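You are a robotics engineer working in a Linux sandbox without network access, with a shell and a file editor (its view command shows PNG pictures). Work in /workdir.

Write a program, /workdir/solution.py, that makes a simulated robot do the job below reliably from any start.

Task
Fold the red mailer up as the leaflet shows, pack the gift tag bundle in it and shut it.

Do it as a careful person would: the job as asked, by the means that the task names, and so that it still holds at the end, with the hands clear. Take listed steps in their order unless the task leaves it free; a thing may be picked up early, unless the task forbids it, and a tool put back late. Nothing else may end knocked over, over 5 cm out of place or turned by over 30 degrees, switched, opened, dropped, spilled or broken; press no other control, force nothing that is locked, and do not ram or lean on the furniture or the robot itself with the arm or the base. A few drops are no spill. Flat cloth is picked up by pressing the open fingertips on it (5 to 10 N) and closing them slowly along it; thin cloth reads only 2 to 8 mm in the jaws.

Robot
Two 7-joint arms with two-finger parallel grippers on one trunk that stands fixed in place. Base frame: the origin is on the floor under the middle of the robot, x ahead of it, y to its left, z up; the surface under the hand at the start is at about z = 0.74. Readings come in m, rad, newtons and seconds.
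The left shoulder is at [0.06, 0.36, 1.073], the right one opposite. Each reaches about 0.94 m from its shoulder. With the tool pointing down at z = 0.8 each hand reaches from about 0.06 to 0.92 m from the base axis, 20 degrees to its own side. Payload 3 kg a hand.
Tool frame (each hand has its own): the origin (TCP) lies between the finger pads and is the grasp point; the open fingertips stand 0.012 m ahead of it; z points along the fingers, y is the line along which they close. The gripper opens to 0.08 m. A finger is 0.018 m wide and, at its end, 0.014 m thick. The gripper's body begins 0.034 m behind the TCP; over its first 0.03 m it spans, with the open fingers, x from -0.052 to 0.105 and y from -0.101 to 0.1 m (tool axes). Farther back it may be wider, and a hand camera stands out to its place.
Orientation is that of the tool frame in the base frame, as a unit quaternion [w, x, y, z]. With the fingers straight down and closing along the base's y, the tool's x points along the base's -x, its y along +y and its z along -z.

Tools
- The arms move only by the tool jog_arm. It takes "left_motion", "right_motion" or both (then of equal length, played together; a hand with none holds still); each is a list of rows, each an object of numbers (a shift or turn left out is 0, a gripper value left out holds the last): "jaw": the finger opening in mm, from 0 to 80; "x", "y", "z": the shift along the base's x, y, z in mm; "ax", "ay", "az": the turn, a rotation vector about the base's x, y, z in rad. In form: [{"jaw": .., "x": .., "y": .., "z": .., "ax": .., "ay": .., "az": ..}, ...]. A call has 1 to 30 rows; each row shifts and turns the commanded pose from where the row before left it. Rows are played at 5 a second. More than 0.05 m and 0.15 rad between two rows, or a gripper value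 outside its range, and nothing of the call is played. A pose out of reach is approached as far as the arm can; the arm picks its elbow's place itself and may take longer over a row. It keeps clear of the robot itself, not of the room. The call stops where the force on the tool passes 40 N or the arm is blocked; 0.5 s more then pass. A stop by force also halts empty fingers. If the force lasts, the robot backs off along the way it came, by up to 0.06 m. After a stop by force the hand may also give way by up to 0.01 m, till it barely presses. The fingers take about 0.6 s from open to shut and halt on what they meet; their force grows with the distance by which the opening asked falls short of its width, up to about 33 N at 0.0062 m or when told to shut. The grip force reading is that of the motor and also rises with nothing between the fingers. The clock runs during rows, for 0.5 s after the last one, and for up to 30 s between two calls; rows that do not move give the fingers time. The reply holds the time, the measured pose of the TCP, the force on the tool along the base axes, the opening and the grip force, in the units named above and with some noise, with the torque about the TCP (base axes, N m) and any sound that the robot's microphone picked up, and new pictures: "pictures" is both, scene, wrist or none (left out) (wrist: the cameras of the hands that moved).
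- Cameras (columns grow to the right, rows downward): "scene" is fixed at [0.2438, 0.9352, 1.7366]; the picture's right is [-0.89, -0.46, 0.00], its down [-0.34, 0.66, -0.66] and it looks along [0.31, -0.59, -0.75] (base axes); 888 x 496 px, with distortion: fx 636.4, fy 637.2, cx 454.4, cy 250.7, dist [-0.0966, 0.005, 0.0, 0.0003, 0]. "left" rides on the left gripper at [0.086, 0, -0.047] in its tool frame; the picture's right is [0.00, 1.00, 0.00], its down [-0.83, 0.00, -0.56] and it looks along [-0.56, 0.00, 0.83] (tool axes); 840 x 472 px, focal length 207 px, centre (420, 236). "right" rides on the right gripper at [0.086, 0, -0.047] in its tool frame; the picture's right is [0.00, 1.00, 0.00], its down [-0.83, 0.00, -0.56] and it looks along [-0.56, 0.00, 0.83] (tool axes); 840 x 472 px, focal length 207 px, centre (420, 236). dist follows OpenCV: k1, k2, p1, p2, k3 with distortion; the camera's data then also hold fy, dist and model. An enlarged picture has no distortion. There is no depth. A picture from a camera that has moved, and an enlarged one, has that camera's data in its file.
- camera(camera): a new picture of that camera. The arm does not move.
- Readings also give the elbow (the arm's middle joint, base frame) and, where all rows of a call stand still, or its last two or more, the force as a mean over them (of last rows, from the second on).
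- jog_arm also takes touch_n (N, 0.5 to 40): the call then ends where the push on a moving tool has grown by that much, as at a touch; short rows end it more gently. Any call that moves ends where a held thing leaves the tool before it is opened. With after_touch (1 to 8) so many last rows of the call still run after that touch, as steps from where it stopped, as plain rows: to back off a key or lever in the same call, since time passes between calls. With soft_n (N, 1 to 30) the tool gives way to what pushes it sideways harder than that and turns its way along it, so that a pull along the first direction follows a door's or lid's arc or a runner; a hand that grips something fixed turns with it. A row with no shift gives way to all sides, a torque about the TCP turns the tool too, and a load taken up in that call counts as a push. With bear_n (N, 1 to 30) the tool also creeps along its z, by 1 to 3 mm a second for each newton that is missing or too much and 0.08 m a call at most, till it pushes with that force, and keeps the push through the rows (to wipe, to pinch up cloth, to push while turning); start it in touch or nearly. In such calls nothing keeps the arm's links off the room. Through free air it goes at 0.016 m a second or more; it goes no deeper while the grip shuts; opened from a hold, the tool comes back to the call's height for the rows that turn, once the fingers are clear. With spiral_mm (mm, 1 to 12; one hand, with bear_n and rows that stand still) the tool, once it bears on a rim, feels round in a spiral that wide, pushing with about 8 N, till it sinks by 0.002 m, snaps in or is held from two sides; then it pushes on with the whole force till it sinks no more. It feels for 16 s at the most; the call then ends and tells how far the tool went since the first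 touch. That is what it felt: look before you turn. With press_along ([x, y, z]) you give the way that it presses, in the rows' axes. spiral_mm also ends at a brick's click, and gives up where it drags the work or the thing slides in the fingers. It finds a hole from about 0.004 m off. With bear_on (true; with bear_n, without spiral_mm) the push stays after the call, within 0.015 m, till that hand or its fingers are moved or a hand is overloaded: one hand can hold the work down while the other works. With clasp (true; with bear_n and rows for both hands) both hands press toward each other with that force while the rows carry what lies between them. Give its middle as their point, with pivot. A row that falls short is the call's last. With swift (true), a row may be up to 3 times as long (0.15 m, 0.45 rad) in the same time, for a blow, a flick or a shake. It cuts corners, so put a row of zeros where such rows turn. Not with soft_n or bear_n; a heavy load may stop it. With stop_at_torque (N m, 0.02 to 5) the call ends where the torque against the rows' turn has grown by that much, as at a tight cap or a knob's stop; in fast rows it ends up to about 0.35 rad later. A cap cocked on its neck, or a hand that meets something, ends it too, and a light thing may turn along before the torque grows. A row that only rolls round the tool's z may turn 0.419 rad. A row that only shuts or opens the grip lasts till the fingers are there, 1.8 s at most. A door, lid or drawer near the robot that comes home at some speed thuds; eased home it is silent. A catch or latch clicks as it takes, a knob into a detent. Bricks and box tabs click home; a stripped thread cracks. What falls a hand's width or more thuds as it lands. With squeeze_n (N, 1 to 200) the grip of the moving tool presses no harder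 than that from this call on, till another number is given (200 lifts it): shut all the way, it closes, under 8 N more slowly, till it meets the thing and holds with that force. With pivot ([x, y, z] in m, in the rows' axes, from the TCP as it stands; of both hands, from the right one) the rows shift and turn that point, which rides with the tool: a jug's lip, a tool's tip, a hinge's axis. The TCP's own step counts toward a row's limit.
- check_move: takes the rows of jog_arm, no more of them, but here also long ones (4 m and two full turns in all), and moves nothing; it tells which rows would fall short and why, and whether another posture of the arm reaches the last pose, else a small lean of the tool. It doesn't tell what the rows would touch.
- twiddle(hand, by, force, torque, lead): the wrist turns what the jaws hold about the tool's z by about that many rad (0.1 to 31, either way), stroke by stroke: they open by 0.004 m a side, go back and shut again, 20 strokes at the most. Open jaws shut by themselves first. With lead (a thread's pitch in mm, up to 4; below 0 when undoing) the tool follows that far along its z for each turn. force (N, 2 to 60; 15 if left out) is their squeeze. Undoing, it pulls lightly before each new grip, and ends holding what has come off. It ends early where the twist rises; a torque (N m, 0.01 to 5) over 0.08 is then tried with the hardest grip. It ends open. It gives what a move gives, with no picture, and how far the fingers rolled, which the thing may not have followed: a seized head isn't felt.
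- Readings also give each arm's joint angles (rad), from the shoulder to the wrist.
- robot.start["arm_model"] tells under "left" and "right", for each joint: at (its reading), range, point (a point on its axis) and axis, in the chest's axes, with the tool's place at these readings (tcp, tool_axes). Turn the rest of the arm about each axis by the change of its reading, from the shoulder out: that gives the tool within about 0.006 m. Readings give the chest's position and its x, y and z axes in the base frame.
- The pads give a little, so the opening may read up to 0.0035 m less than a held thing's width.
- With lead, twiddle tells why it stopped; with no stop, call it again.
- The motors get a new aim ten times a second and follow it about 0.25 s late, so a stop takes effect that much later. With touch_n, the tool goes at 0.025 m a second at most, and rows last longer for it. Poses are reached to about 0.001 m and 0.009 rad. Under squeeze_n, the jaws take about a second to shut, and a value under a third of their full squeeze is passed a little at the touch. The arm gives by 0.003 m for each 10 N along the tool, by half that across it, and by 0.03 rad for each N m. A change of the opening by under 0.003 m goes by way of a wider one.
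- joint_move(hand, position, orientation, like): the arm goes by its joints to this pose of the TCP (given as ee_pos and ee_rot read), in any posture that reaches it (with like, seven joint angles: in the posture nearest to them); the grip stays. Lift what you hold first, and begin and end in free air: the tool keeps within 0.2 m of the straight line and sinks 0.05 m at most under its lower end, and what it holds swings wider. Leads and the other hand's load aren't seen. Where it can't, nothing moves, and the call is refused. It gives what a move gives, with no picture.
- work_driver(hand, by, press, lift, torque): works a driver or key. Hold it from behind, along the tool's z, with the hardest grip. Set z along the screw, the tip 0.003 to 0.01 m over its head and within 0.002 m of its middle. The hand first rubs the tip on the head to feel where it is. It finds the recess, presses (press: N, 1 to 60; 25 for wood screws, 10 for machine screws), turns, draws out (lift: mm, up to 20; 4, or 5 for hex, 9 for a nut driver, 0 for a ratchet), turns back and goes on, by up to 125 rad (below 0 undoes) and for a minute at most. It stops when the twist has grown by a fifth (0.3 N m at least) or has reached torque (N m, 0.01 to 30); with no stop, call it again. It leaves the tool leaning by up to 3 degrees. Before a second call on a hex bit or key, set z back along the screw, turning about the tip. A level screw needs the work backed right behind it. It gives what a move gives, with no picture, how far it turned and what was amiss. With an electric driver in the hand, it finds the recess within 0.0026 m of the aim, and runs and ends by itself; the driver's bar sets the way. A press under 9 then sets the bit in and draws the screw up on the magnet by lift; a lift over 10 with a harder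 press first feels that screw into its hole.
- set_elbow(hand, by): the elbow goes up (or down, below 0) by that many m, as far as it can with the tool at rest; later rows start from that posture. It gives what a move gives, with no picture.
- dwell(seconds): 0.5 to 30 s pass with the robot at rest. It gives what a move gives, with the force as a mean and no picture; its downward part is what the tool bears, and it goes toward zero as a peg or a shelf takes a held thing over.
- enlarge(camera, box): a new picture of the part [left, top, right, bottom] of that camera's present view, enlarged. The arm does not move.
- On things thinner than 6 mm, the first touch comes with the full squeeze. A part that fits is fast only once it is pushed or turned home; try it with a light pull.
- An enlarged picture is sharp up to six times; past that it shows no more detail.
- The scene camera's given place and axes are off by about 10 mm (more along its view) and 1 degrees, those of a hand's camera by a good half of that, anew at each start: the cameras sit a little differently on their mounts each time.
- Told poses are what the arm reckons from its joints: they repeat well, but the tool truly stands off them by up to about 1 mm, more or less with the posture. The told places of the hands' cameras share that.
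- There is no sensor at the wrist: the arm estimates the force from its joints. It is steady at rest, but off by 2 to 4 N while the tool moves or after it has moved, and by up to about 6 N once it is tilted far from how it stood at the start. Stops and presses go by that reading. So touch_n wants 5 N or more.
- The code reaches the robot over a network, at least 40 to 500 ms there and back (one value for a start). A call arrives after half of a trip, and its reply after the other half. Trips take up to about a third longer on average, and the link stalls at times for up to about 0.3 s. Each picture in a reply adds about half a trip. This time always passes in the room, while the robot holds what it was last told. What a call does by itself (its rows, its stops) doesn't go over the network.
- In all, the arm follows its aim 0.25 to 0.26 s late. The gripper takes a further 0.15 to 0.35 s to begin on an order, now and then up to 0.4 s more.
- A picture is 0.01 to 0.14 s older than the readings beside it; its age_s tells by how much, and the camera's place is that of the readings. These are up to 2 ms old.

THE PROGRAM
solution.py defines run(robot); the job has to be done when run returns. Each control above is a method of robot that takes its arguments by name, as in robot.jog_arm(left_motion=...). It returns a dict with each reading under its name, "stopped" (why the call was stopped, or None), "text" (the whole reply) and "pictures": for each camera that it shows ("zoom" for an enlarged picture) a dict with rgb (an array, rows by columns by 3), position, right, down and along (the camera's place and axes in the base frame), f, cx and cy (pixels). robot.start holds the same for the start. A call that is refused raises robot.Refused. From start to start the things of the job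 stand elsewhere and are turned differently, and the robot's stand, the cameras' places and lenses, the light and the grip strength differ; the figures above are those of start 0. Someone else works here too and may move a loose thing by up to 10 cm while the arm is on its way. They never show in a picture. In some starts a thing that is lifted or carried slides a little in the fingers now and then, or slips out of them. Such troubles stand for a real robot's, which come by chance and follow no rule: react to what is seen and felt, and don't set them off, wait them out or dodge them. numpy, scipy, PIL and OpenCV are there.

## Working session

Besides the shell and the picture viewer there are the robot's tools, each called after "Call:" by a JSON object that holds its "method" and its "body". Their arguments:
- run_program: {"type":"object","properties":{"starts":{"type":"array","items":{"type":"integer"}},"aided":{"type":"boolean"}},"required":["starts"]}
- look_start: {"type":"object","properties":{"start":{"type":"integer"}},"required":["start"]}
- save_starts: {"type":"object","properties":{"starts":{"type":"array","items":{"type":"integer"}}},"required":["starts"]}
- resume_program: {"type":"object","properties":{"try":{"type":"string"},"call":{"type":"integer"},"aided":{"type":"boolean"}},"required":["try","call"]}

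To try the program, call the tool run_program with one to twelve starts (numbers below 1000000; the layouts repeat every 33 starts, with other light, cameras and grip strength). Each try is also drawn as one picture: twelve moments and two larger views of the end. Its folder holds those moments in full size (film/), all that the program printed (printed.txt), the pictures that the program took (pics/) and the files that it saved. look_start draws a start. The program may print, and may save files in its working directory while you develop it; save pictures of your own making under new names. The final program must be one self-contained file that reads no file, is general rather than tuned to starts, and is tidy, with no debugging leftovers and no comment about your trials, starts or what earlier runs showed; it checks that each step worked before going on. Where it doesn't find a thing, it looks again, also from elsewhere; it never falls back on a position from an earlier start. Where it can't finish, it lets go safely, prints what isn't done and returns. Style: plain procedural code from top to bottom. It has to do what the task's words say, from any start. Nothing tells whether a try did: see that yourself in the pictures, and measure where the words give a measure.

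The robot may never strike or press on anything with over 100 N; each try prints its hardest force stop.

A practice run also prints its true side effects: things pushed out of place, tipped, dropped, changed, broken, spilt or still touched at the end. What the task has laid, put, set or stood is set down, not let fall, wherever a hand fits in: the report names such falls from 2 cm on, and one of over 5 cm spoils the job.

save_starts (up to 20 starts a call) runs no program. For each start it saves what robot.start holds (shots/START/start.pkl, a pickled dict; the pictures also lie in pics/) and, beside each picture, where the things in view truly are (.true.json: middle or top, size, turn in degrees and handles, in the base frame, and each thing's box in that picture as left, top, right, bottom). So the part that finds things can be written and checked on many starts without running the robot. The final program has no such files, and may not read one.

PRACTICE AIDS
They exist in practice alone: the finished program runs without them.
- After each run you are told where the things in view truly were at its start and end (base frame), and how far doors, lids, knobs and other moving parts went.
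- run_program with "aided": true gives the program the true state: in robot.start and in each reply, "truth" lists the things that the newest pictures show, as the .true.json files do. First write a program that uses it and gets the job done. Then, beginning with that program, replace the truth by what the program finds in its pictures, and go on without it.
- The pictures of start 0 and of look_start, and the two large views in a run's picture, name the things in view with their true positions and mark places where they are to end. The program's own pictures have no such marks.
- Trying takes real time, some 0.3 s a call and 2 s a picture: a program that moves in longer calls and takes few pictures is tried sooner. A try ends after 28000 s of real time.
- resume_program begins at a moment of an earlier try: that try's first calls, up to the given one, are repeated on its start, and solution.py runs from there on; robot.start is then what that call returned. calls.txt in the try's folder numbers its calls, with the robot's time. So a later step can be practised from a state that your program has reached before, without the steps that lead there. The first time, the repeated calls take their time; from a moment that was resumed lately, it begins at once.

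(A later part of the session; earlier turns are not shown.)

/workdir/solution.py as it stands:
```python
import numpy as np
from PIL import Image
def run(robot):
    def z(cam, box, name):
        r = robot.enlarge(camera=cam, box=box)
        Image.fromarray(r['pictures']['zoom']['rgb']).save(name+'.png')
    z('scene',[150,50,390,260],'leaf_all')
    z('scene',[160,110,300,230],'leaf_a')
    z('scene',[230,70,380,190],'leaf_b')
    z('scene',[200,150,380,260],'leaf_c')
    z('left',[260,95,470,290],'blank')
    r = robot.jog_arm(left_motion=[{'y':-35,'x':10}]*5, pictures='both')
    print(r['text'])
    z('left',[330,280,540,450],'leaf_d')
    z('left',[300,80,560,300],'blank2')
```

View /workdir/runs/003_start0/film.png

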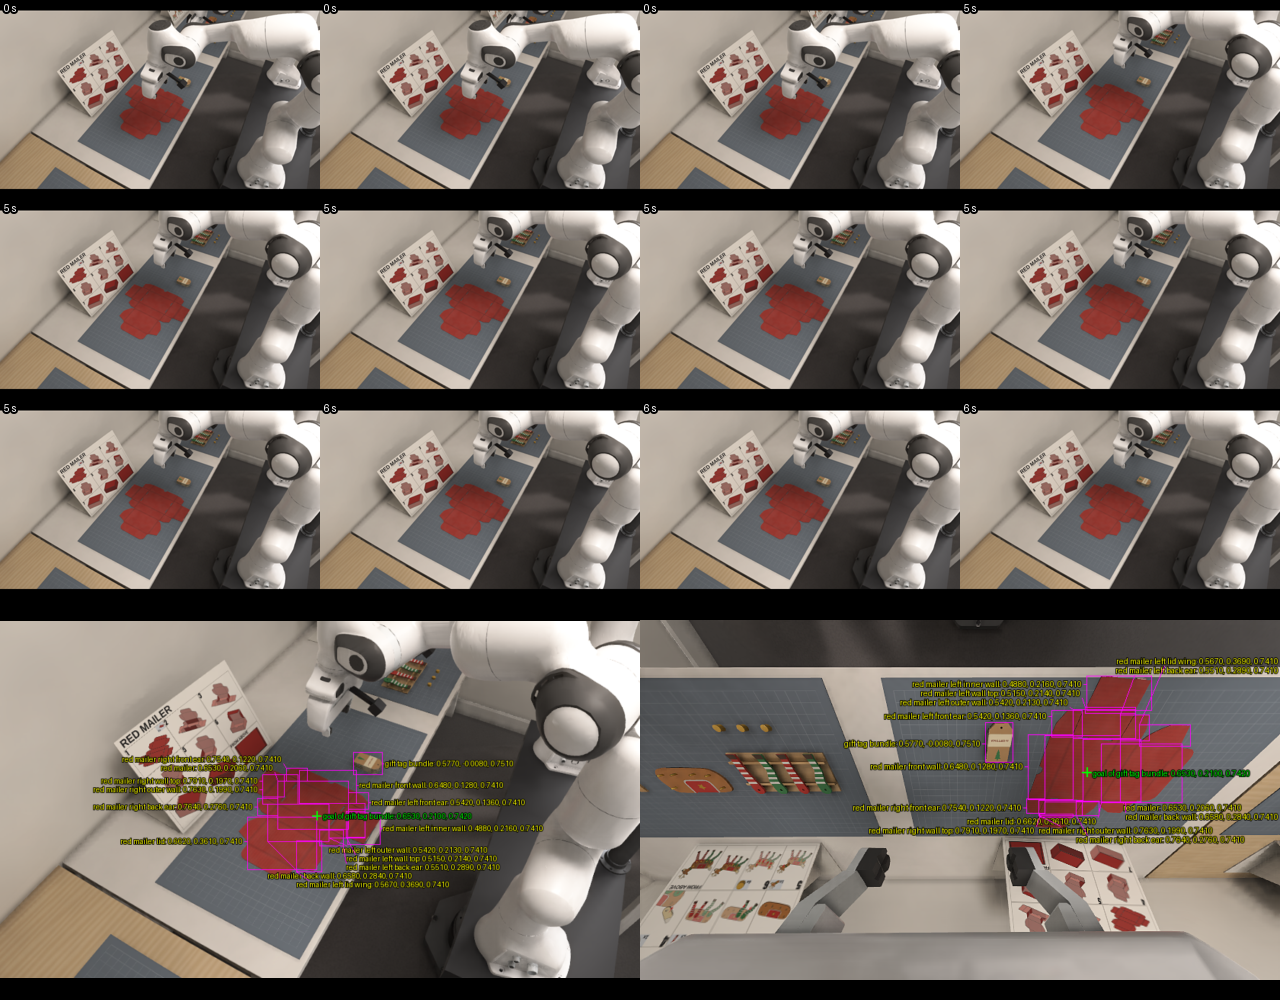

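View /workdir/runs/003_start0/leaf_d.png

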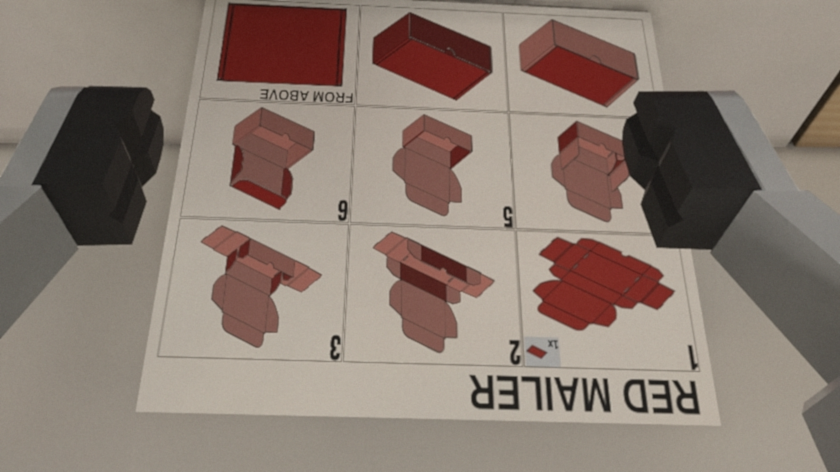

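View /workdir/runs/003_start0/leaf_all.png

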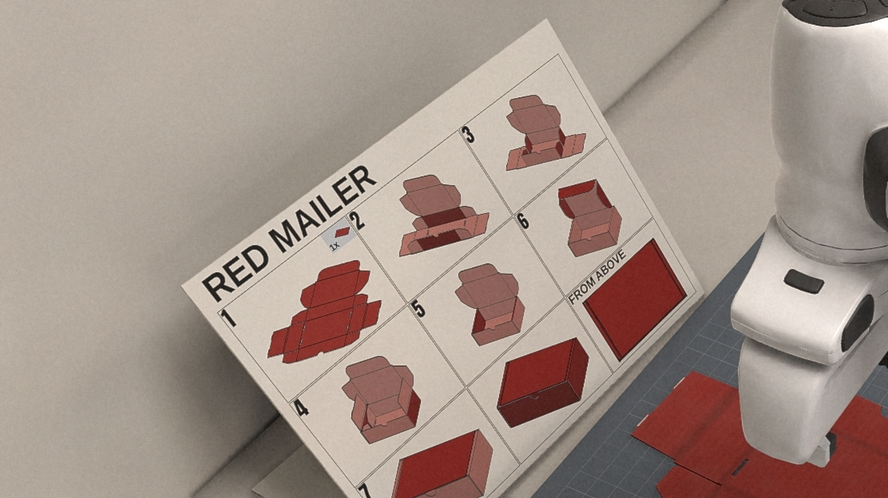

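View /workdir/runs/003_start0/blank2.png

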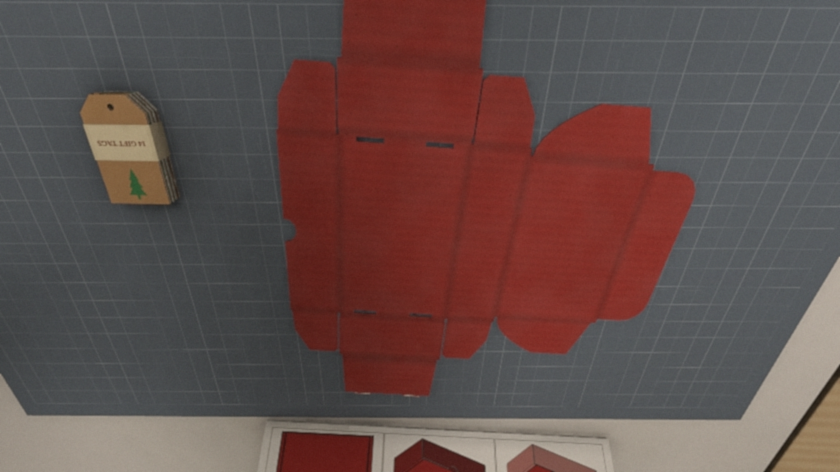

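```bash
mkdir -p /workdir/dev; cd /workdir; cat > dev/geom_fit.py <<'E'
import json,numpy as np,pickle
S={}
for s in range(33):
    th={}
    for c in ['scene','left','right']:
        for t in json.load(open(f'shots/{s}/pics/000_{c}.true.json'))['things']: th[t['name']]=t
    P={}
    for n,t in th.items():
        if 'mailer' not in n: continue
        for k in ['centre','pivot','top']:
            if k in t: P[n[11:]+':'+k]=np.array(t[k][:2])
        if 'handles' in t: P[n[11:]+':h']=np.array(t['handles'][0][:2])
    S[s]=(P,th['red mailer'])
def R(a): return np.array([[np.cos(a),-np.sin(a)],[np.sin(a),np.cos(a)]])
pose={s:(np.array(m['centre'][:2]),np.radians(m['yaw'])) for s,(P,m) in S.items()}
for it in range(10):
    M={}
    for s,(P,m) in S.items():
        c,a=pose[s]
        for k,p in P.items(): M.setdefault(k,[]).append(R(-a)@(p-c))
    mean={k:np.mean(v,0) for k,v in M.items()}
    for s,(P,m) in S.items():
        A=np.array([mean[k] for k in P]);B=np.array([P[k] for k in P])
        a0=A-A.mean(0);b0=B-B.mean(0)
        a=np.arctan2((a0[:,0]*b0[:,1]-a0[:,1]*b0[:,0]).sum(),(a0*b0).sum())
        pose[s]=(B.mean(0)-R(a)@A.mean(0),a)
for k in sorted(M): print(k,np.round(1000*mean[k],2),np.round(1000*np.std(M[k],0),2),len(M[k]))
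pickle.dump(pose,open('dev/poses.pkl','wb'))
E
python3 dev/geom_fit.py
```

```text
:centre [0.01 0.01] [0.24 0.32] 33
back wall:centre [-0.09 78.67] [0.27 0.26] 32
back wall:pivot [-0.13 53.55] [0.3  0.29] 32
front wall:centre [  0.   -78.21] [0.24 0.26] 29
front wall:pivot [  0.07 -53.5 ] [0.26 0.21] 29
inside:top [-0.02  3.99] [0.23 0.29] 33
left back ear:centre [-106.71   76.77] [0.23 0.3 ] 32
left back ear:h [-125.03   72.92] [0.28 0.26] 32
left back ear:pivot [-83.57  78.97] [0.29 0.24] 32
left front ear:centre [-106.54  -77.01] [0.28 0.3 ] 31
left front ear:h [-124.9   -73.07] [0.31 0.25] 31
left front ear:pivot [-83.32 -79.14] [0.28 0.29] 31
left inner wall:centre [-165.23   -0.24] [0.28 0.29] 32
left inner wall:h [-1.8212e+02 -1.8000e-01] [0.28 0.24] 32
left inner wall:pivot [-140.62   -0.18] [0.29 0.3 ] 32
left lid wing:centre [-96.07 157.89] [0.3  0.27] 25
left lid wing:h [-111.7   169.45] [0.28 0.27] 25
left lid wing:pivot [-77.63 154.93] [0.25 0.24] 25
left outer wall:centre [-1.111e+02 -1.000e-01] [0.3  0.29] 33
left outer wall:pivot [-8.593e+01 -7.000e-02] [0.27 0.27] 33
left wall top:centre [-138.33   -0.22] [0.33 0.28] 32
left wall top:pivot [-1.3584e+02 -1.1000e-01] [0.26 0.29] 32
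lid:centre [ -0.25 155.8 ] [0.25 0.24] 23
lid:pivot [ -0.13 103.53] [0.3  0.19] 23
right back ear:centre [106.41  76.96] [0.22 0.29] 21
right back ear:h [124.79  73.11] [0.29 0.28] 21
right back ear:pivot [83.22 79.11] [0.32 0.3 ] 21
right front ear:centre [106.54 -76.79] [0.29 0.34] 23
right front ear:h [124.9  -72.99] [0.25 0.28] 23
right front ear:pivot [ 83.35 -79.02] [0.24 0.28] 23
right inner wall:centre [165.09   0.19] [0.25 0.29] 20
right inner wall:h [182.01   0.21] [0.27 0.24] 20
right inner wall:pivot [1.4048e+02 6.0000e-02] [0.25 0.26] 20
right lid wing:centre [ 95.7  157.99] [0.28 0.27] 21
right lid wing:h [111.19 169.64] [0.28 0.24] 21
right lid wing:pivot [ 77.27 155.14] [0.29 0.26] 21
right outer wall:centre [110.98   0.13] [0.29 0.28] 22
right outer wall:pivot [8.582e+01 1.000e-02] [0.27 0.28] 22
right wall top:centre [138.18   0.16] [0.25 0.31] 21
right wall top:pivot [135.69   0.2 ] [0.32 0.21] 21
tuck flap:centre [1.5000e-01 2.3022e+02] [0.25 0.26] 16
tuck flap:h [ -0.29 244.25] [0.32 0.28] 16
tuck flap:pivot [-7.0000e-02  2.0802e+02] [0.32 0.23] 16
```

```bash
cd /workdir; python3 - <<'E'
from PIL import Image, ImageDraw
for k,rng in enumerate([range(13,25),range(25,33)]):
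    ims=[Image.open(f'/workdir/shots/{s}/pics/000_scene.png').resize((592,331)) for s in rng]
    W=Image.new('RGB',(592*3,331*((len(ims)+2)//3)))
    for i,(im,s) in enumerate(zip(ims,rng)):
        ImageDraw.Draw(im).text((5,5),str(s),fill=(255,255,0))
        W.paste(im,((i%3)*592,(i//3)*331))
    W.save(f'/tmp/m{k}.png')
import json
for s in range(33):
    d=json.load(open(f'shots/{s}/pics/000_scene.json')); print(s,d['position'],d['along'],d['f'],d.get('dist'), json.load(open(f'shots/{s}/pics/000_left.json'))['f'])
E
```

```text
0 [0.2438, 0.9352, 1.7366] [0.3053, -0.5899, -0.7475] 636.4 [-0.0966, 0.005, 0.0, 0.0003, 0] 206.8
1 [0.3898, 0.0654, 1.6777] [0.2513, 0.0085, -0.9679] 550.6 [-0.0966, 0.005, 0.0, 0.0003, 0] 206.8
2 [0.4516, 0.1864, 1.7282] [0.1146, 0.0055, -0.9934] 529.4 [-0.0966, 0.005, 0.0, 0.0003, 0] 206.8
3 [0.4907, -0.2273, 1.7339] [0.2166, 0.2933, -0.9312] 552.0 [-0.0966, 0.005, 0.0, 0.0003, 0] 206.8
4 [0.3851, -0.0908, 1.6844] [0.2758, 0.3175, -0.9073] 569.3 [-0.0966, 0.005, 0.0, 0.0003, 0] 206.8
5 [0.4321, -0.0366, 1.7554] [0.3154, 0.1527, -0.9366] 569.6 [-0.0966, 0.005, 0.0, 0.0003, 0] 206.8
6 [0.4634, -0.0104, 1.7032] [0.2424, 0.0294, -0.9697] 565.3 [-0.0966, 0.005, 0.0, 0.0003, 0] 206.8
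7 [0.3523, -0.1428, 1.6874] [0.372, 0.0872, -0.9242] 522.0 [-0.0966, 0.005, 0.0, 0.0003, 0] 206.8
8 [0.3597, -0.1761, 1.9135] [0.3309, 0.1424, -0.9329] 625.1 [-0.0966, 0.005, 0.0, 0.0003, 0] 206.8
9 [0.3112, 0.0777, 1.6726] [0.3392, 0.0367, -0.94] 596.9 [-0.0966, 0.005, 0.0, 0.0003, 0] 206.8
10 [0.4502, 0.0231, 1.6381] [0.2769, -0.0339, -0.9603] 563.8 [-0.0966, 0.005, 0.0, 0.0003, 0] 206.8
11 [0.3845, -0.1574, 1.7127] [0.2151, 0.0064, -0.9766] 510.3 [-0.0966, 0.005, 0.0, 0.0003, 0] 206.8
12 [0.3259, -0.1039, 1.6884] [0.3341, 0.2258, -0.9151] 515.4 [-0.0966, 0.005, 0.0, 0.0003, 0] 206.8
13 [0.3292, -0.1886, 1.6426] [0.3497, 0.2957, -0.889] 636.4 [-0.0966, 0.005, 0.0, 0.0003, 0] 206.8
14 [0.3663, -0.0106, 1.6601] [0.2721, 0.1859, -0.9441] 561.8 [-0.0966, 0.005, 0.0, 0.0003, 0] 206.8
15 [0.4817, -0.1077, 1.69] [0.1561, 0.1383, -0.978] 507.2 [-0.0966, 0.005, 0.0, 0.0003, 0] 206.8
16 [0.3962, 0.0139, 1.7051] [0.2872, 0.0103, -0.9578] 527.0 [-0.0966, 0.005, 0.0, 0.0003, 0] 206.8
17 [0.2498, -0.1893, 2.0178] [0.3841, 0.2053, -0.9002] 636.4 [-0.0966, 0.005, 0.0, 0.0003, 0] 206.8
18 [0.5073, -0.004, 1.6999] [0.2994, 0.1744, -0.938] 561.4 [-0.0966, 0.005, 0.0, 0.0003, 0] 206.8
19 [0.4147, -0.1153, 1.6354] [0.2851, 0.1461, -0.9473] 577.2 [-0.0966, 0.005, 0.0, 0.0003, 0] 206.8
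20 [0.3026, -0.4624, 2.003] [0.263, 0.3188, -0.9106] 636.4 [-0.0966, 0.005, 0.0, 0.0003, 0] 206.8
21 [0.4204, 0.128, 1.6517] [0.3324, 0.0417, -0.9422] 616.2 [-0.0966, 0.005, 0.0, 0.0003, 0] 206.8
22 [0.3868, -0.1609, 1.6904] [0.282, 0.2632, -0.9226] 636.4 [-0.0966, 0.005, 0.0, 0.0003, 0] 206.8
23 [0.4465, -0.2542, 1.675] [0.3396, 0.3104, -0.8879] 632.0 [-0.0966, 0.005, 0.0, 0.0003, 0] 206.8
24 [0.5273, -0.0684, 1.7029] [0.1833, 0.0339, -0.9825] 584.7 [-0.0966, 0.005, 0.0, 0.0003, 0] 206.8
25 [0.3961, -0.0211, 1.7115] [0.2287, 0.0719, -0.9708] 554.6 [-0.0966, 0.005, 0.0, 0.0003, 0] 206.8
26 [0.4239, 0.0325, 1.7082] [0.2269, 0.082, -0.9705] 636.4 [-0.0966, 0.005, 0.0, 0.0003, 0] 206.8
27 [0.4959, -0.0981, 1.6682] [0.1767, 0.0199, -0.9841] 531.3 [-0.0966, 0.005, 0.0, 0.0003, 0] 206.8
28 [0.3859, -0.2534, 1.9656] [0.2109, 0.2948, -0.932] 636.4 [-0.0966, 0.005, 0.0, 0.0003, 0] 206.8
29 [0.4775, -0.0599, 1.7115] [0.194, 0.0197, -0.9808] 538.2 [-0.0966, 0.005, 0.0, 0.0003, 0] 206.8
30 [0.3333, 0.0096, 1.631] [0.3532, -0.0647, -0.9333] 589.2 [-0.0966, 0.005, 0.0, 0.0003, 0] 206.8
31 [0.3343, 0.0117, 1.6728] [0.2774, 0.0225, -0.9605] 541.4 [-0.0966, 0.005, 0.0, 0.0003, 0] 206.8
32 [0.5535, 0.1101, 1.7352] [0.2051, 0.0045, -0.9787] 549.0 [-0.0966, 0.005, 0.0, 0.0003, 0] 206.8
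```

View /tmp/m0.png

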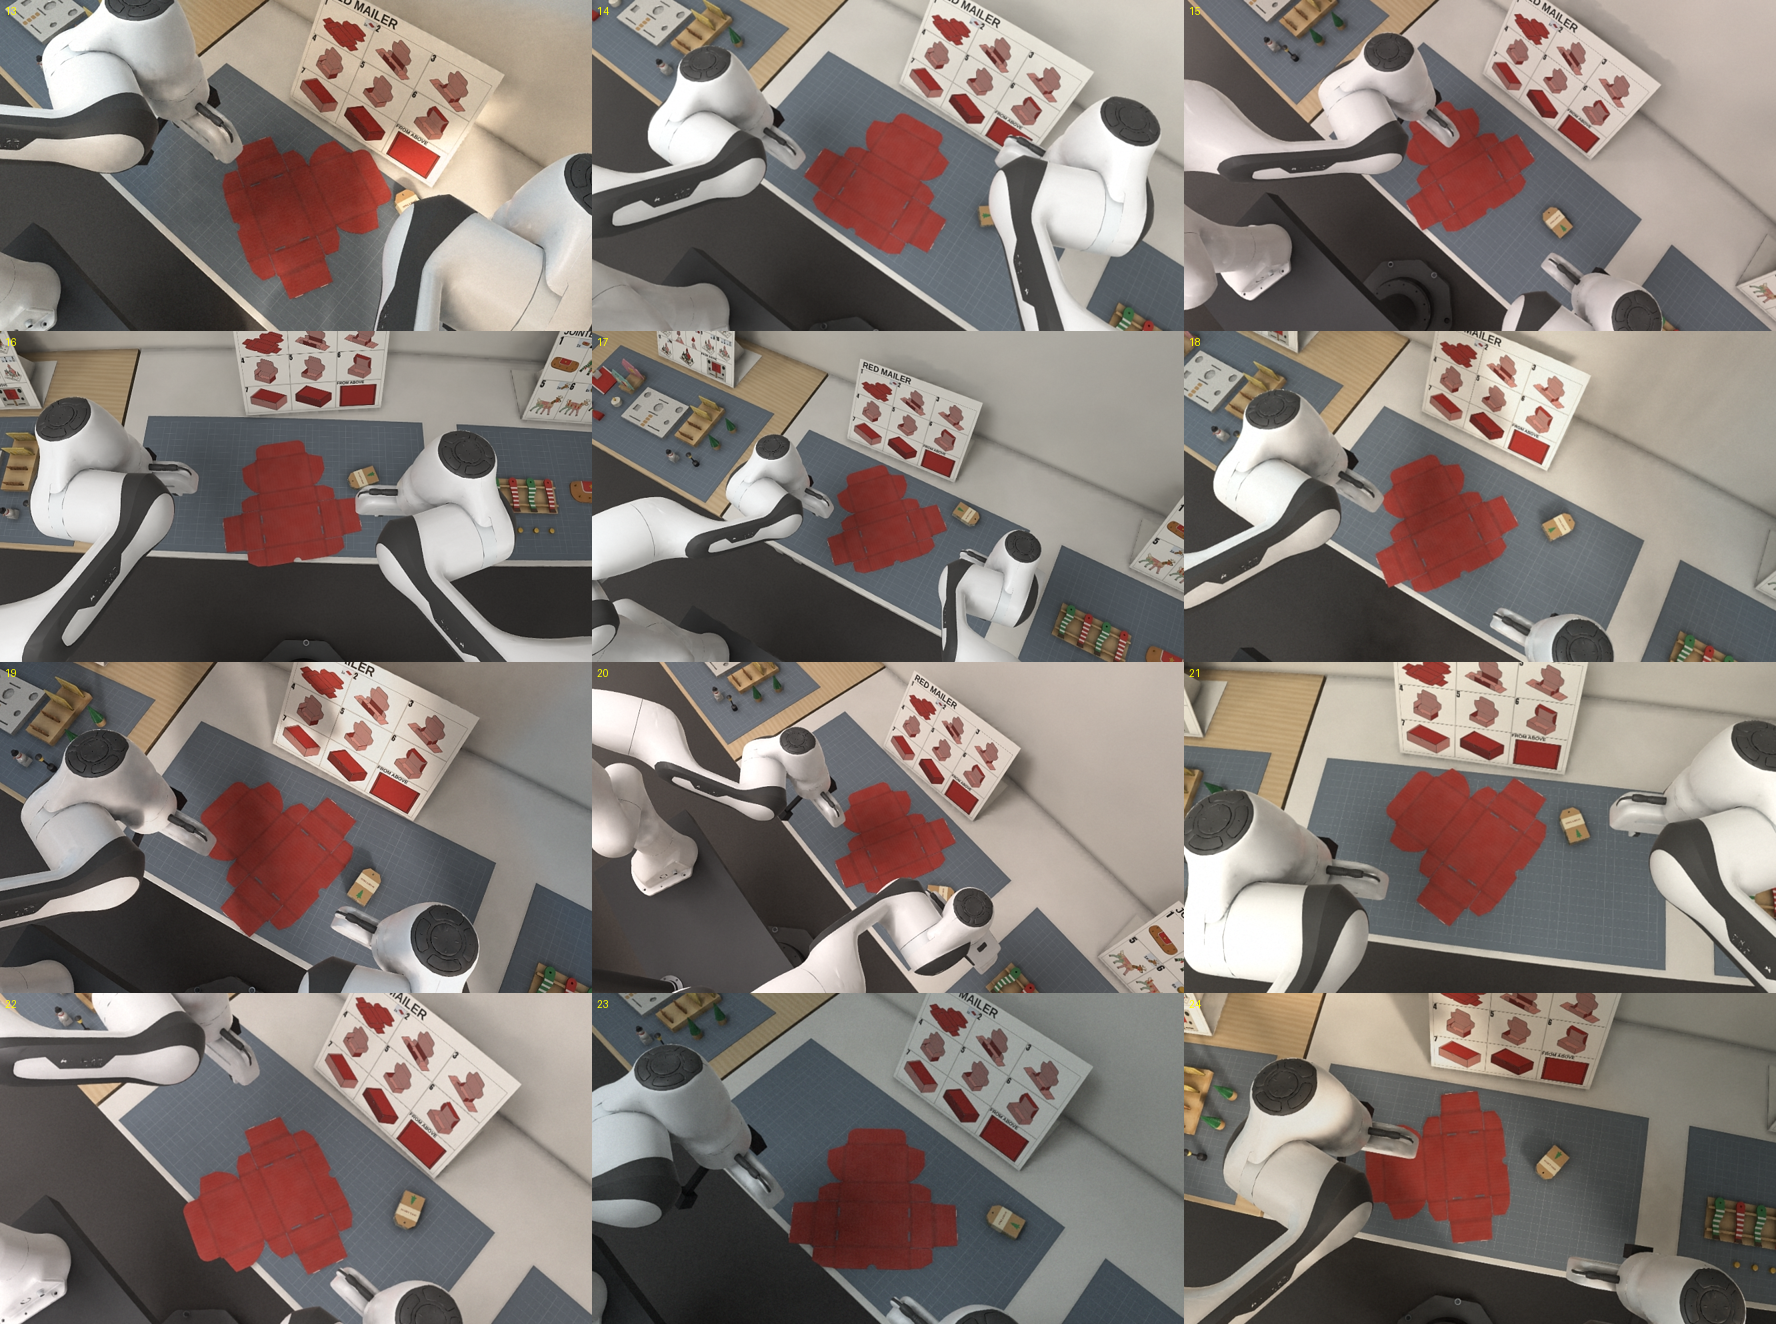

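View /tmp/m1.png

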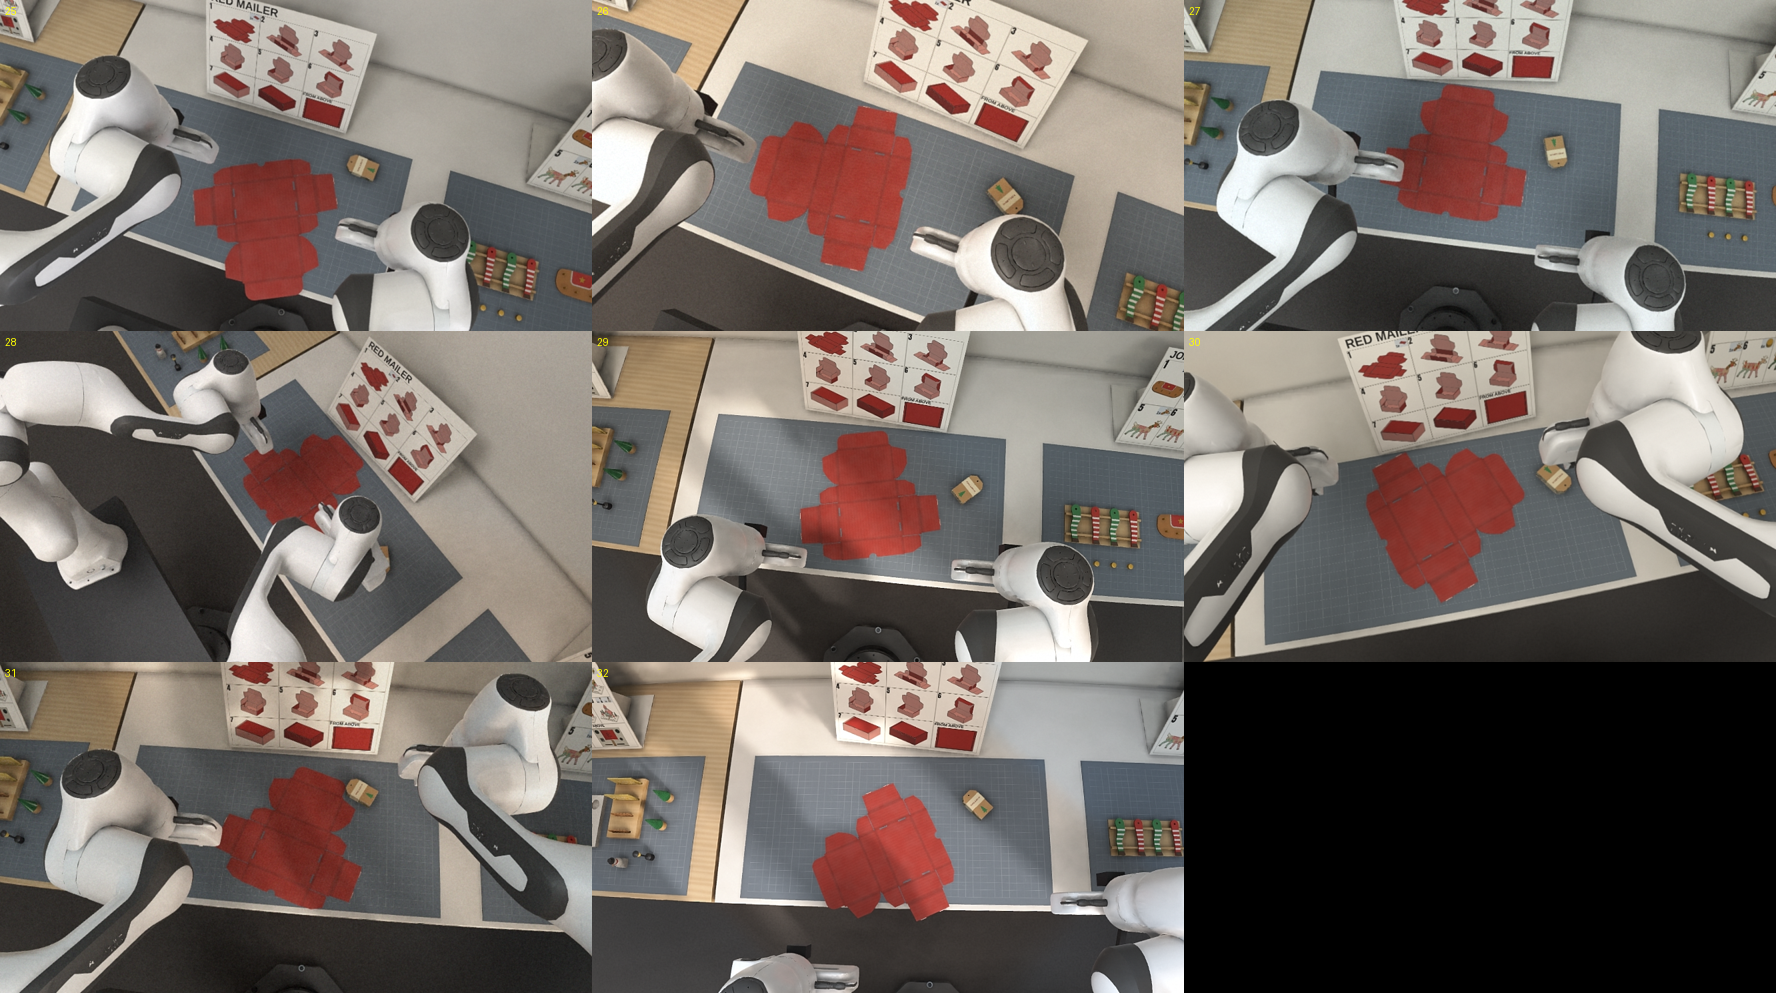

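```bash
cd /workdir; cat > dev/lib.py <<'E'
import numpy as np, time, json, pickle
from PIL import Image
from scipy.spatial.transform import Rotation as Rot
np.set_printoptions(precision=2, suppress=True, linewidth=200)
S = {}
def q2R(q): return Rot.from_quat([q[1], q[2], q[3], q[0]]).as_matrix()
def R2q(R):
    q = Rot.from_matrix(R).as_quat(); return [q[3], q[0], q[1], q[2]]
def unit(v):
    v = np.array(v, float); return v / np.linalg.norm(v)
def rot(axis, deg): return Rot.from_rotvec(unit(axis) * np.radians(deg)).as_matrix()
def tool(z, x):
    z = unit(z); x = np.array(x, float); x = unit(x - z * (x @ z))
    return np.column_stack([x, np.cross(z, x), z])
def note(r):
    if 'left_ee_pos' in r: S['r'] = r
    if r.get('truth'):
        tr = r['truth']
        S['truth'] = tr
        for t in (tr['things'] if isinstance(tr, dict) else tr): S.setdefault('th', {})[t['name']] = t
    return r
def init(robot):
    S['robot'] = robot; note(robot.start); S['n'] = 0
    S['cmd'] = {h: meas(h) for h in ('left', 'right')}
def meas(h):
    r = S['r']; return np.array(r[h + '_ee_pos']) * 1000, q2R(r[h + '_ee_rot'])
def force(h): return np.array(S['r'][h + '_wrist_force'])
def save(pic, name):
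    S['n'] += 1
    Image.fromarray(pic['rgb']).save('%02d_%s.png' % (S['n'], name))
def project(pic, P):
    d = np.atleast_2d(P) / 1000 - pic['position']
    x = d @ pic['right'] / (d @ pic['along']); y = d @ pic['down'] / (d @ pic['along'])
    if pic.get('dist') is not None:
        k1, k2, p1, p2, k3 = pic['dist']; r2 = x * x + y * y; g = 1 + k1 * r2 + k2 * r2 * r2
        x, y = x * g + 2 * p1 * x * y + p2 * (r2 + 2 * x * x), y * g + p1 * (r2 + 2 * y * y) + 2 * p2 * x * y
    return np.column_stack([pic['cx'] + pic['f'] * x, pic['cy'] + pic.get('fy', pic['f']) * y])
def rows_for(p0, R0, p1, R1, n, jaw=None):
    d = (p1 - p0) / n; a = Rot.from_matrix(R1 @ R0.T).as_rotvec() / n
    row = dict(x=d[0], y=d[1], z=d[2], ax=a[0], ay=a[1], az=a[2])
    if jaw is not None: row['jaw'] = jaw
    return [{k: float(v) for k, v in row.items()} for _ in range(n)]
def go(left=None, right=None, step=30, turn=0.12, **kw):
    """left/right: lists of (pos mm, R, jaw) waypoints of equal length, base frame."""
    ways = {h: w for h, w in (('left', left), ('right', right)) if w}
    rows = {h: [] for h in ways}; at = {h: S['cmd'][h] for h in ways}
    for i in range(len(next(iter(ways.values())))):
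        n = 1
        for h, w in ways.items():
            n = max(n, np.linalg.norm(w[i][0] - at[h][0]) / step, Rot.from_matrix(w[i][1] @ at[h][1].T).magnitude() / turn)
        n = int(np.ceil(n - 1e-6))
        for h, w in ways.items():
            rows[h] += rows_for(*at[h], np.array(w[i][0], float), w[i][1], n, w[i][2] if len(w[i]) > 2 else None)
            at[h] = (np.array(w[i][0], float), w[i][1])
    N = len(next(iter(rows.values())))
    for k in range(0, N, 30):
        r = note(S['robot'].jog_arm(**{h + '_motion': rows[h][k:k + 30] for h in ways}, **kw))
        if r['stopped']:
            print('STOPPED', r['stopped'])
            for h in ways: S['cmd'][h] = meas(h)
            return r
    for h in ways: S['cmd'][h] = at[h]
    return r
def box_frame():
    th = S['th']; m = th['red mailer']
    return np.array([m['centre'][0] * 1000, m['centre'][1] * 1000, 740.]), rot([0, 0, 1], m['yaw'])
def angles():
    tr = S['truth']; tr = tr['things'] if isinstance(tr, dict) else tr
    return ' '.join('%s=%.0f' % (''.join(w[0] if w != 'wing' and w != 'wall' else w[:2] for w in t['name'].split()[2:]), t['now']) for t in tr if 'now' in t)
E
cat > dev/e1.py <<'E'
def run(robot):
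    init(robot)
    print(type(robot.start['truth']), str(robot.start['truth'])[:300])
    D = tool([0,0,-1],[-1,0,0])
    t0=time.time()
    # right hand shows itself to the left camera
    r = go(left=[(np.array([520,300,1000.]), D, 80)], right=[(np.array([520,-150,1000.]), D, 0)])
    print(r['text']); print(time.time()-t0)
    print(r.get('truth') is not None, r.keys())
    # left camera looks along -y
    RL = tool([0,-0.83,-0.56],[0,-0.56,0.83])
    RL = tool([0,-0.6,-0.8],[0,0.8,-0.6])
    r = go(left=[(np.array([520,200,950.]), RL, 80)], right=[(np.array([520,-30,920.]), D, 0)], pictures='both')
    print(r['text'])
    save(r['pictures']['left'],'l')
    for k,(Rr,j) in enumerate([(D,0),(rot([0,0,1],90)@D,0),(rot([0,0,1],90)@D,40)]):
        r = go(right=[(np.array([520,-30,920.]), Rr, j)]*3)
        pic = note(robot.camera(camera='left'))['pictures']['left']
        c = project(pic, np.array([520,-30,950.]))[0]
        print(c, meas('right'))
        z = robot.enlarge(camera='left', box=[int(c[0]-120),int(c[1]-67),int(c[0]+120),int(c[1]+68)])['pictures']['zoom']
        save(z,'hand%d'%k)
        pickle.dump((z,meas('right')),open('hand%d.pkl'%k,'wb'))
E
cat > dev/mk.sh <<'E'
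#!/bin/bash
cd /workdir; cat dev/lib.py "${@/#/dev/}" > solution.py
E
chmod +x dev/mk.sh; dev/mk.sh e1.py
```

```text
(no output)
```

Call:
{"method": "run_program", "body": {"starts": [27], "aided": true}}

```text
start 27: the program ran to its end; ended at 16 s after 11 calls; force stops 0; side effects: none; picture: runs/004_start27/film.png
truly, at the start (base frame, m): red mailer middle [0.623, -0.002, 0.741], turned -93.0 degrees; gift tag bundle middle [0.718, -0.264, 0.751], turned -164.0 degrees; red mailer inside top [0.627, -0.002, 0.742], turned -93.0 degrees; red mailer left front ear middle [0.552, 0.108, 0.741], turned to -0.0 degrees (shut 90.0, open 0.0); red mailer left wall top middle [0.63, 0.136, 0.741], turned to 0.0 degrees (shut 90.0, open 0.0); red mailer left inner wall middle [0.632, 0.163, 0.741], turned to 0.0 degrees (shut 90.0, open 0.0); red mailer left outer wall middle [0.629, 0.109, 0.741], turned to -0.0 degrees (shut 90.0, open 0.0); red mailer left back ear middle [0.706, 0.101, 0.741], turned to 0.0 degrees (shut 90.0, open 0.0); red mailer front wall middle [0.545, 0.002, 0.741], turned to 0.0 degrees (shut 90.0, open 0.0); red mailer right inner wall middle [0.615, -0.167, 0.741], turned to 0.0 degrees (shut 90.0, open 0.0); red mailer right front ear middle [0.541, -0.104, 0.741], turned to -0.0 degrees (shut 90.0, open 0.0); red mailer right wall top middle [0.617, -0.14, 0.741], turned to 0.0 degrees (shut 90.0, open 0.0); red mailer back wall middle [0.702, -0.006, 0.741], turned to -0.0 degrees (shut 90.0, open 0.0); red mailer right outer wall middle [0.618, -0.113, 0.741], turned to -0.0 degrees (shut 90.0, open 0.0); red mailer left lid wing middle [0.786, 0.086, 0.741], turned to 0.0 degrees (shut 90.0, open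 0.0); red mailer lid middle [0.779, -0.01, 0.741], turned to -0.0 degrees (shut 90.0, open 0.0)
truly, at the end (base frame, m): red mailer middle [0.623, -0.002, 0.741], turned -93.0 degrees; gift tag bundle middle [0.718, -0.264, 0.751], turned -164.0 degrees; red mailer inside top [0.627, -0.002, 0.742], turned -93.0 degrees; red mailer front wall middle [0.545, 0.002, 0.741], turned to 0.0 degrees (shut 90.0, open 0.0); red mailer right front ear middle [0.541, -0.104, 0.741], turned to -0.0 degrees (shut 90.0, open 0.0); red mailer right outer wall middle [0.618, -0.113, 0.741], turned to -0.0 degrees (shut 90.0, open 0.0); red mailer left front ear middle [0.552, 0.108, 0.741], turned to -0.0 degrees (shut 90.0, open 0.0); red mailer right wall top middle [0.617, -0.14, 0.741], turned to 0.0 degrees (shut 90.0, open 0.0); red mailer left inner wall middle [0.632, 0.163, 0.741], turned to 0.0 degrees (shut 90.0, open 0.0); red mailer left wall top middle [0.63, 0.136, 0.741], turned to 0.0 degrees (shut 90.0, open 0.0); red mailer right inner wall middle [0.615, -0.167, 0.741], turned to 0.0 degrees (shut 90.0, open 0.0); red mailer left outer wall middle [0.629, 0.109, 0.741], turned to -0.0 degrees (shut 90.0, open 0.0); red mailer back wall middle [0.702, -0.006, 0.741], turned to -0.0 degrees (shut 90.0, open 0.0); red mailer right back ear middle [0.695, -0.112, 0.741], turned to 0.0 degrees (shut 90.0, open 0.0); red mailer left back ear middle [0.706, 0.101, 0.741], turned to 0.0 degrees (shut 90.0, open 0.0); red mailer lid middle [0.779, -0.01, 0.741], turned to -0.0 degrees (shut 90.0, open 0.0)
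truly, parts that move: red mailer left front ear turns from 90 (shut) to 0 (open) degrees: -0 at the start, -0 to -0 on the way, -0 at the end; red mailer left wall top turns from 90 (shut) to 0 (open) degrees: 0 at the start, 0 to 0 on the way, 0 at the end; red mailer left inner wall turns from 90 (shut) to 0 (open) degrees: 0 at the start, 0 to 0 on the way, 0 at the end; red mailer left outer wall turns from 90 (shut) to 0 (open) degrees: -0 at the start, -0 to -0 on the way, -0 at the end; red mailer left back ear turns from 90 (shut) to 0 (open) degrees: 0 at the start, 0 to 0 on the way, 0 at the end; red mailer front wall turns from 90 (shut) to 0 (open) degrees: 0 at the start, 0 to 0 on the way, 0 at the end; red mailer right inner wall turns from 90 (shut) to 0 (open) degrees: 0 at the start, 0 to 0 on the way, 0 at the end; red mailer right front ear turns from 90 (shut) to 0 (open) degrees: -0 at the start, -0 to -0 on the way, -0 at the end
ist_force: [0.5, -0.1, -1.5]
left_wrist_torque: [-0.09, 0.01, -0.01]
left_width: 0.08
left_grip_force: 0.1
left_joint angles: [0.183, -0.155, -0.056, 2.447, -0.007, 0.848, 0.133]
left_elbow: [0.0929, 0.3588, 1.3979]
right_ee_pos: [0.5203, -0.1497, 1.0]
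right_ee_rot: [-0.001, 0.001, 1.0, -0.002]
right_wrist_force: [-1.8, -0.9, -2.4]
right_wrist_torque: [0.16, -0.19, 0.03]
right_width: 0.0
right_grip_force: 30.2
right_joint angles: [0.187, -0.035, 0.243, 2.304, 0.009, 0.874, 0.426]
right_elbow: [0.124, -0.3279, 1.3922]
left joints allow a turn about the tool's z of: [3.84, -1.92]
right joints allow a turn about the tool's z of: [1.571, -4.014]
chest position: [0.0001, -0.0001, 1.0731]
chest axes: [[1.0, 0.0001, 0.0], [-0.0001, 1.0, 0.0002], [0.0, -0.0002, 1.0]]
1.7519314289093018
True dict_keys(['stopped', 'text', 't', 'left_ee_pos', 'left_ee_rot', 'left_wrist_force', 'left_wrist_torque', 'left_width', 'left_grip_force', 'left_joint angles', 'left_elbow', 'right_ee_pos', 'right_ee_rot', 'right_wrist_force', 'right_wrist_torque', 'right_width', 'right_grip_force', 'right_joint angles', 'right_elbow', "left joints allow a turn about the tool's z of", "right joints allow a turn about the tool's z of", 'chest position', 'chest axes', 'truth', 'pictures'])
t: 5.5
left_ee_pos: [0.5199, 0.2008, 0.9497]
left_ee_rot: [0.227, 0.672, 0.669, -0.223]
left_wrist_force: [-2.1, -0.3, 0.4]
left_wrist_torque: [0.12, -0.07, -0.04]
left_width: 0.08
left_grip_force: 0.0
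left_joint angles: [0.452, 0.007, -0.271, 2.452, 0.962, 0.812, -2.126]
left_elbow: [0.1431, 0.344, 1.3879]
right_ee_pos: [0.5202, -0.0292, 0.92]
right_ee_rot: [0.0, 0.001, 1.0, -0.001]
right_wrist_force: [-0.1, -0.3, 0.3]
right_wrist_torque: [0.03, 0.04, 0.1]
right_width: 0.0
right_grip_force: 30.5
right_joint angles: [0.323, 0.272, 0.305, 2.147, -0.122, 0.74, 0.709]
right_elbow: [0.2048, -0.2852, 1.356]
left joints allow a turn about the tool's z of: [1.396, -4.189]
right joints allow a turn about the tool's z of: [1.396, -4.887]
chest position: [-0.0, 0.0001, 1.0731]
chest axes: [[1.0, 0.0, 0.0001], [0.0, 1.0, 0.0], [-0.0001, 0.0, 1.0]]
[420.08 316.49] (array([520.2, -29.4, 919.8]), array([[-1.,  0.,  0.],
       [ 0.,  1.,  0.],
       [ 0.,  0., -1.]]))
[420.03 316.5 ] (array([520.4, -29.6, 920.6]), array([[-0., -1.,  0.],
       [-1.,  0., -0.],
       [ 0., -0., -1.]]))
[420.03 316.5 ] (array([520.4, -29.6, 920.6]), array([[-0.01, -1.  ,  0.  ],
       [-1.  ,  0.01, -0.  ],
       [ 0.  , -0.  , -1.  ]]))
```

```bash
cd /workdir; cat > dev/mont.py <<'E'
import sys,glob
from PIL import Image, ImageDraw
# usage: mont.py cols width files...
cols=int(sys.argv[1]); w=int(sys.argv[2]); fs=sys.argv[3:]
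ims=[Image.open(f).convert('RGB') for f in fs]
h=max(int(im.size[1]*w/im.size[0]) for im in ims)
W=Image.new('RGB',(w*cols,h*((len(ims)+cols-1)//cols)))
for i,(im,f) in enumerate(zip(ims,fs)):
    im=im.resize((w,int(im.size[1]*w/im.size[0])),Image.LANCZOS)
    d=ImageDraw.Draw(im); d.rectangle([0,0,7*len(f.split('/')[-1]),12],fill=(0,0,0)); d.text((2,0),f.split('/')[-1],fill=(255,255,0))
    W.paste(im,((i%cols)*w,(i//cols)*h))
W.save('/tmp/m.png')
E
python3 dev/mont.py 2 840 runs/004_start27/0*.png
```

```text
(no output)
```

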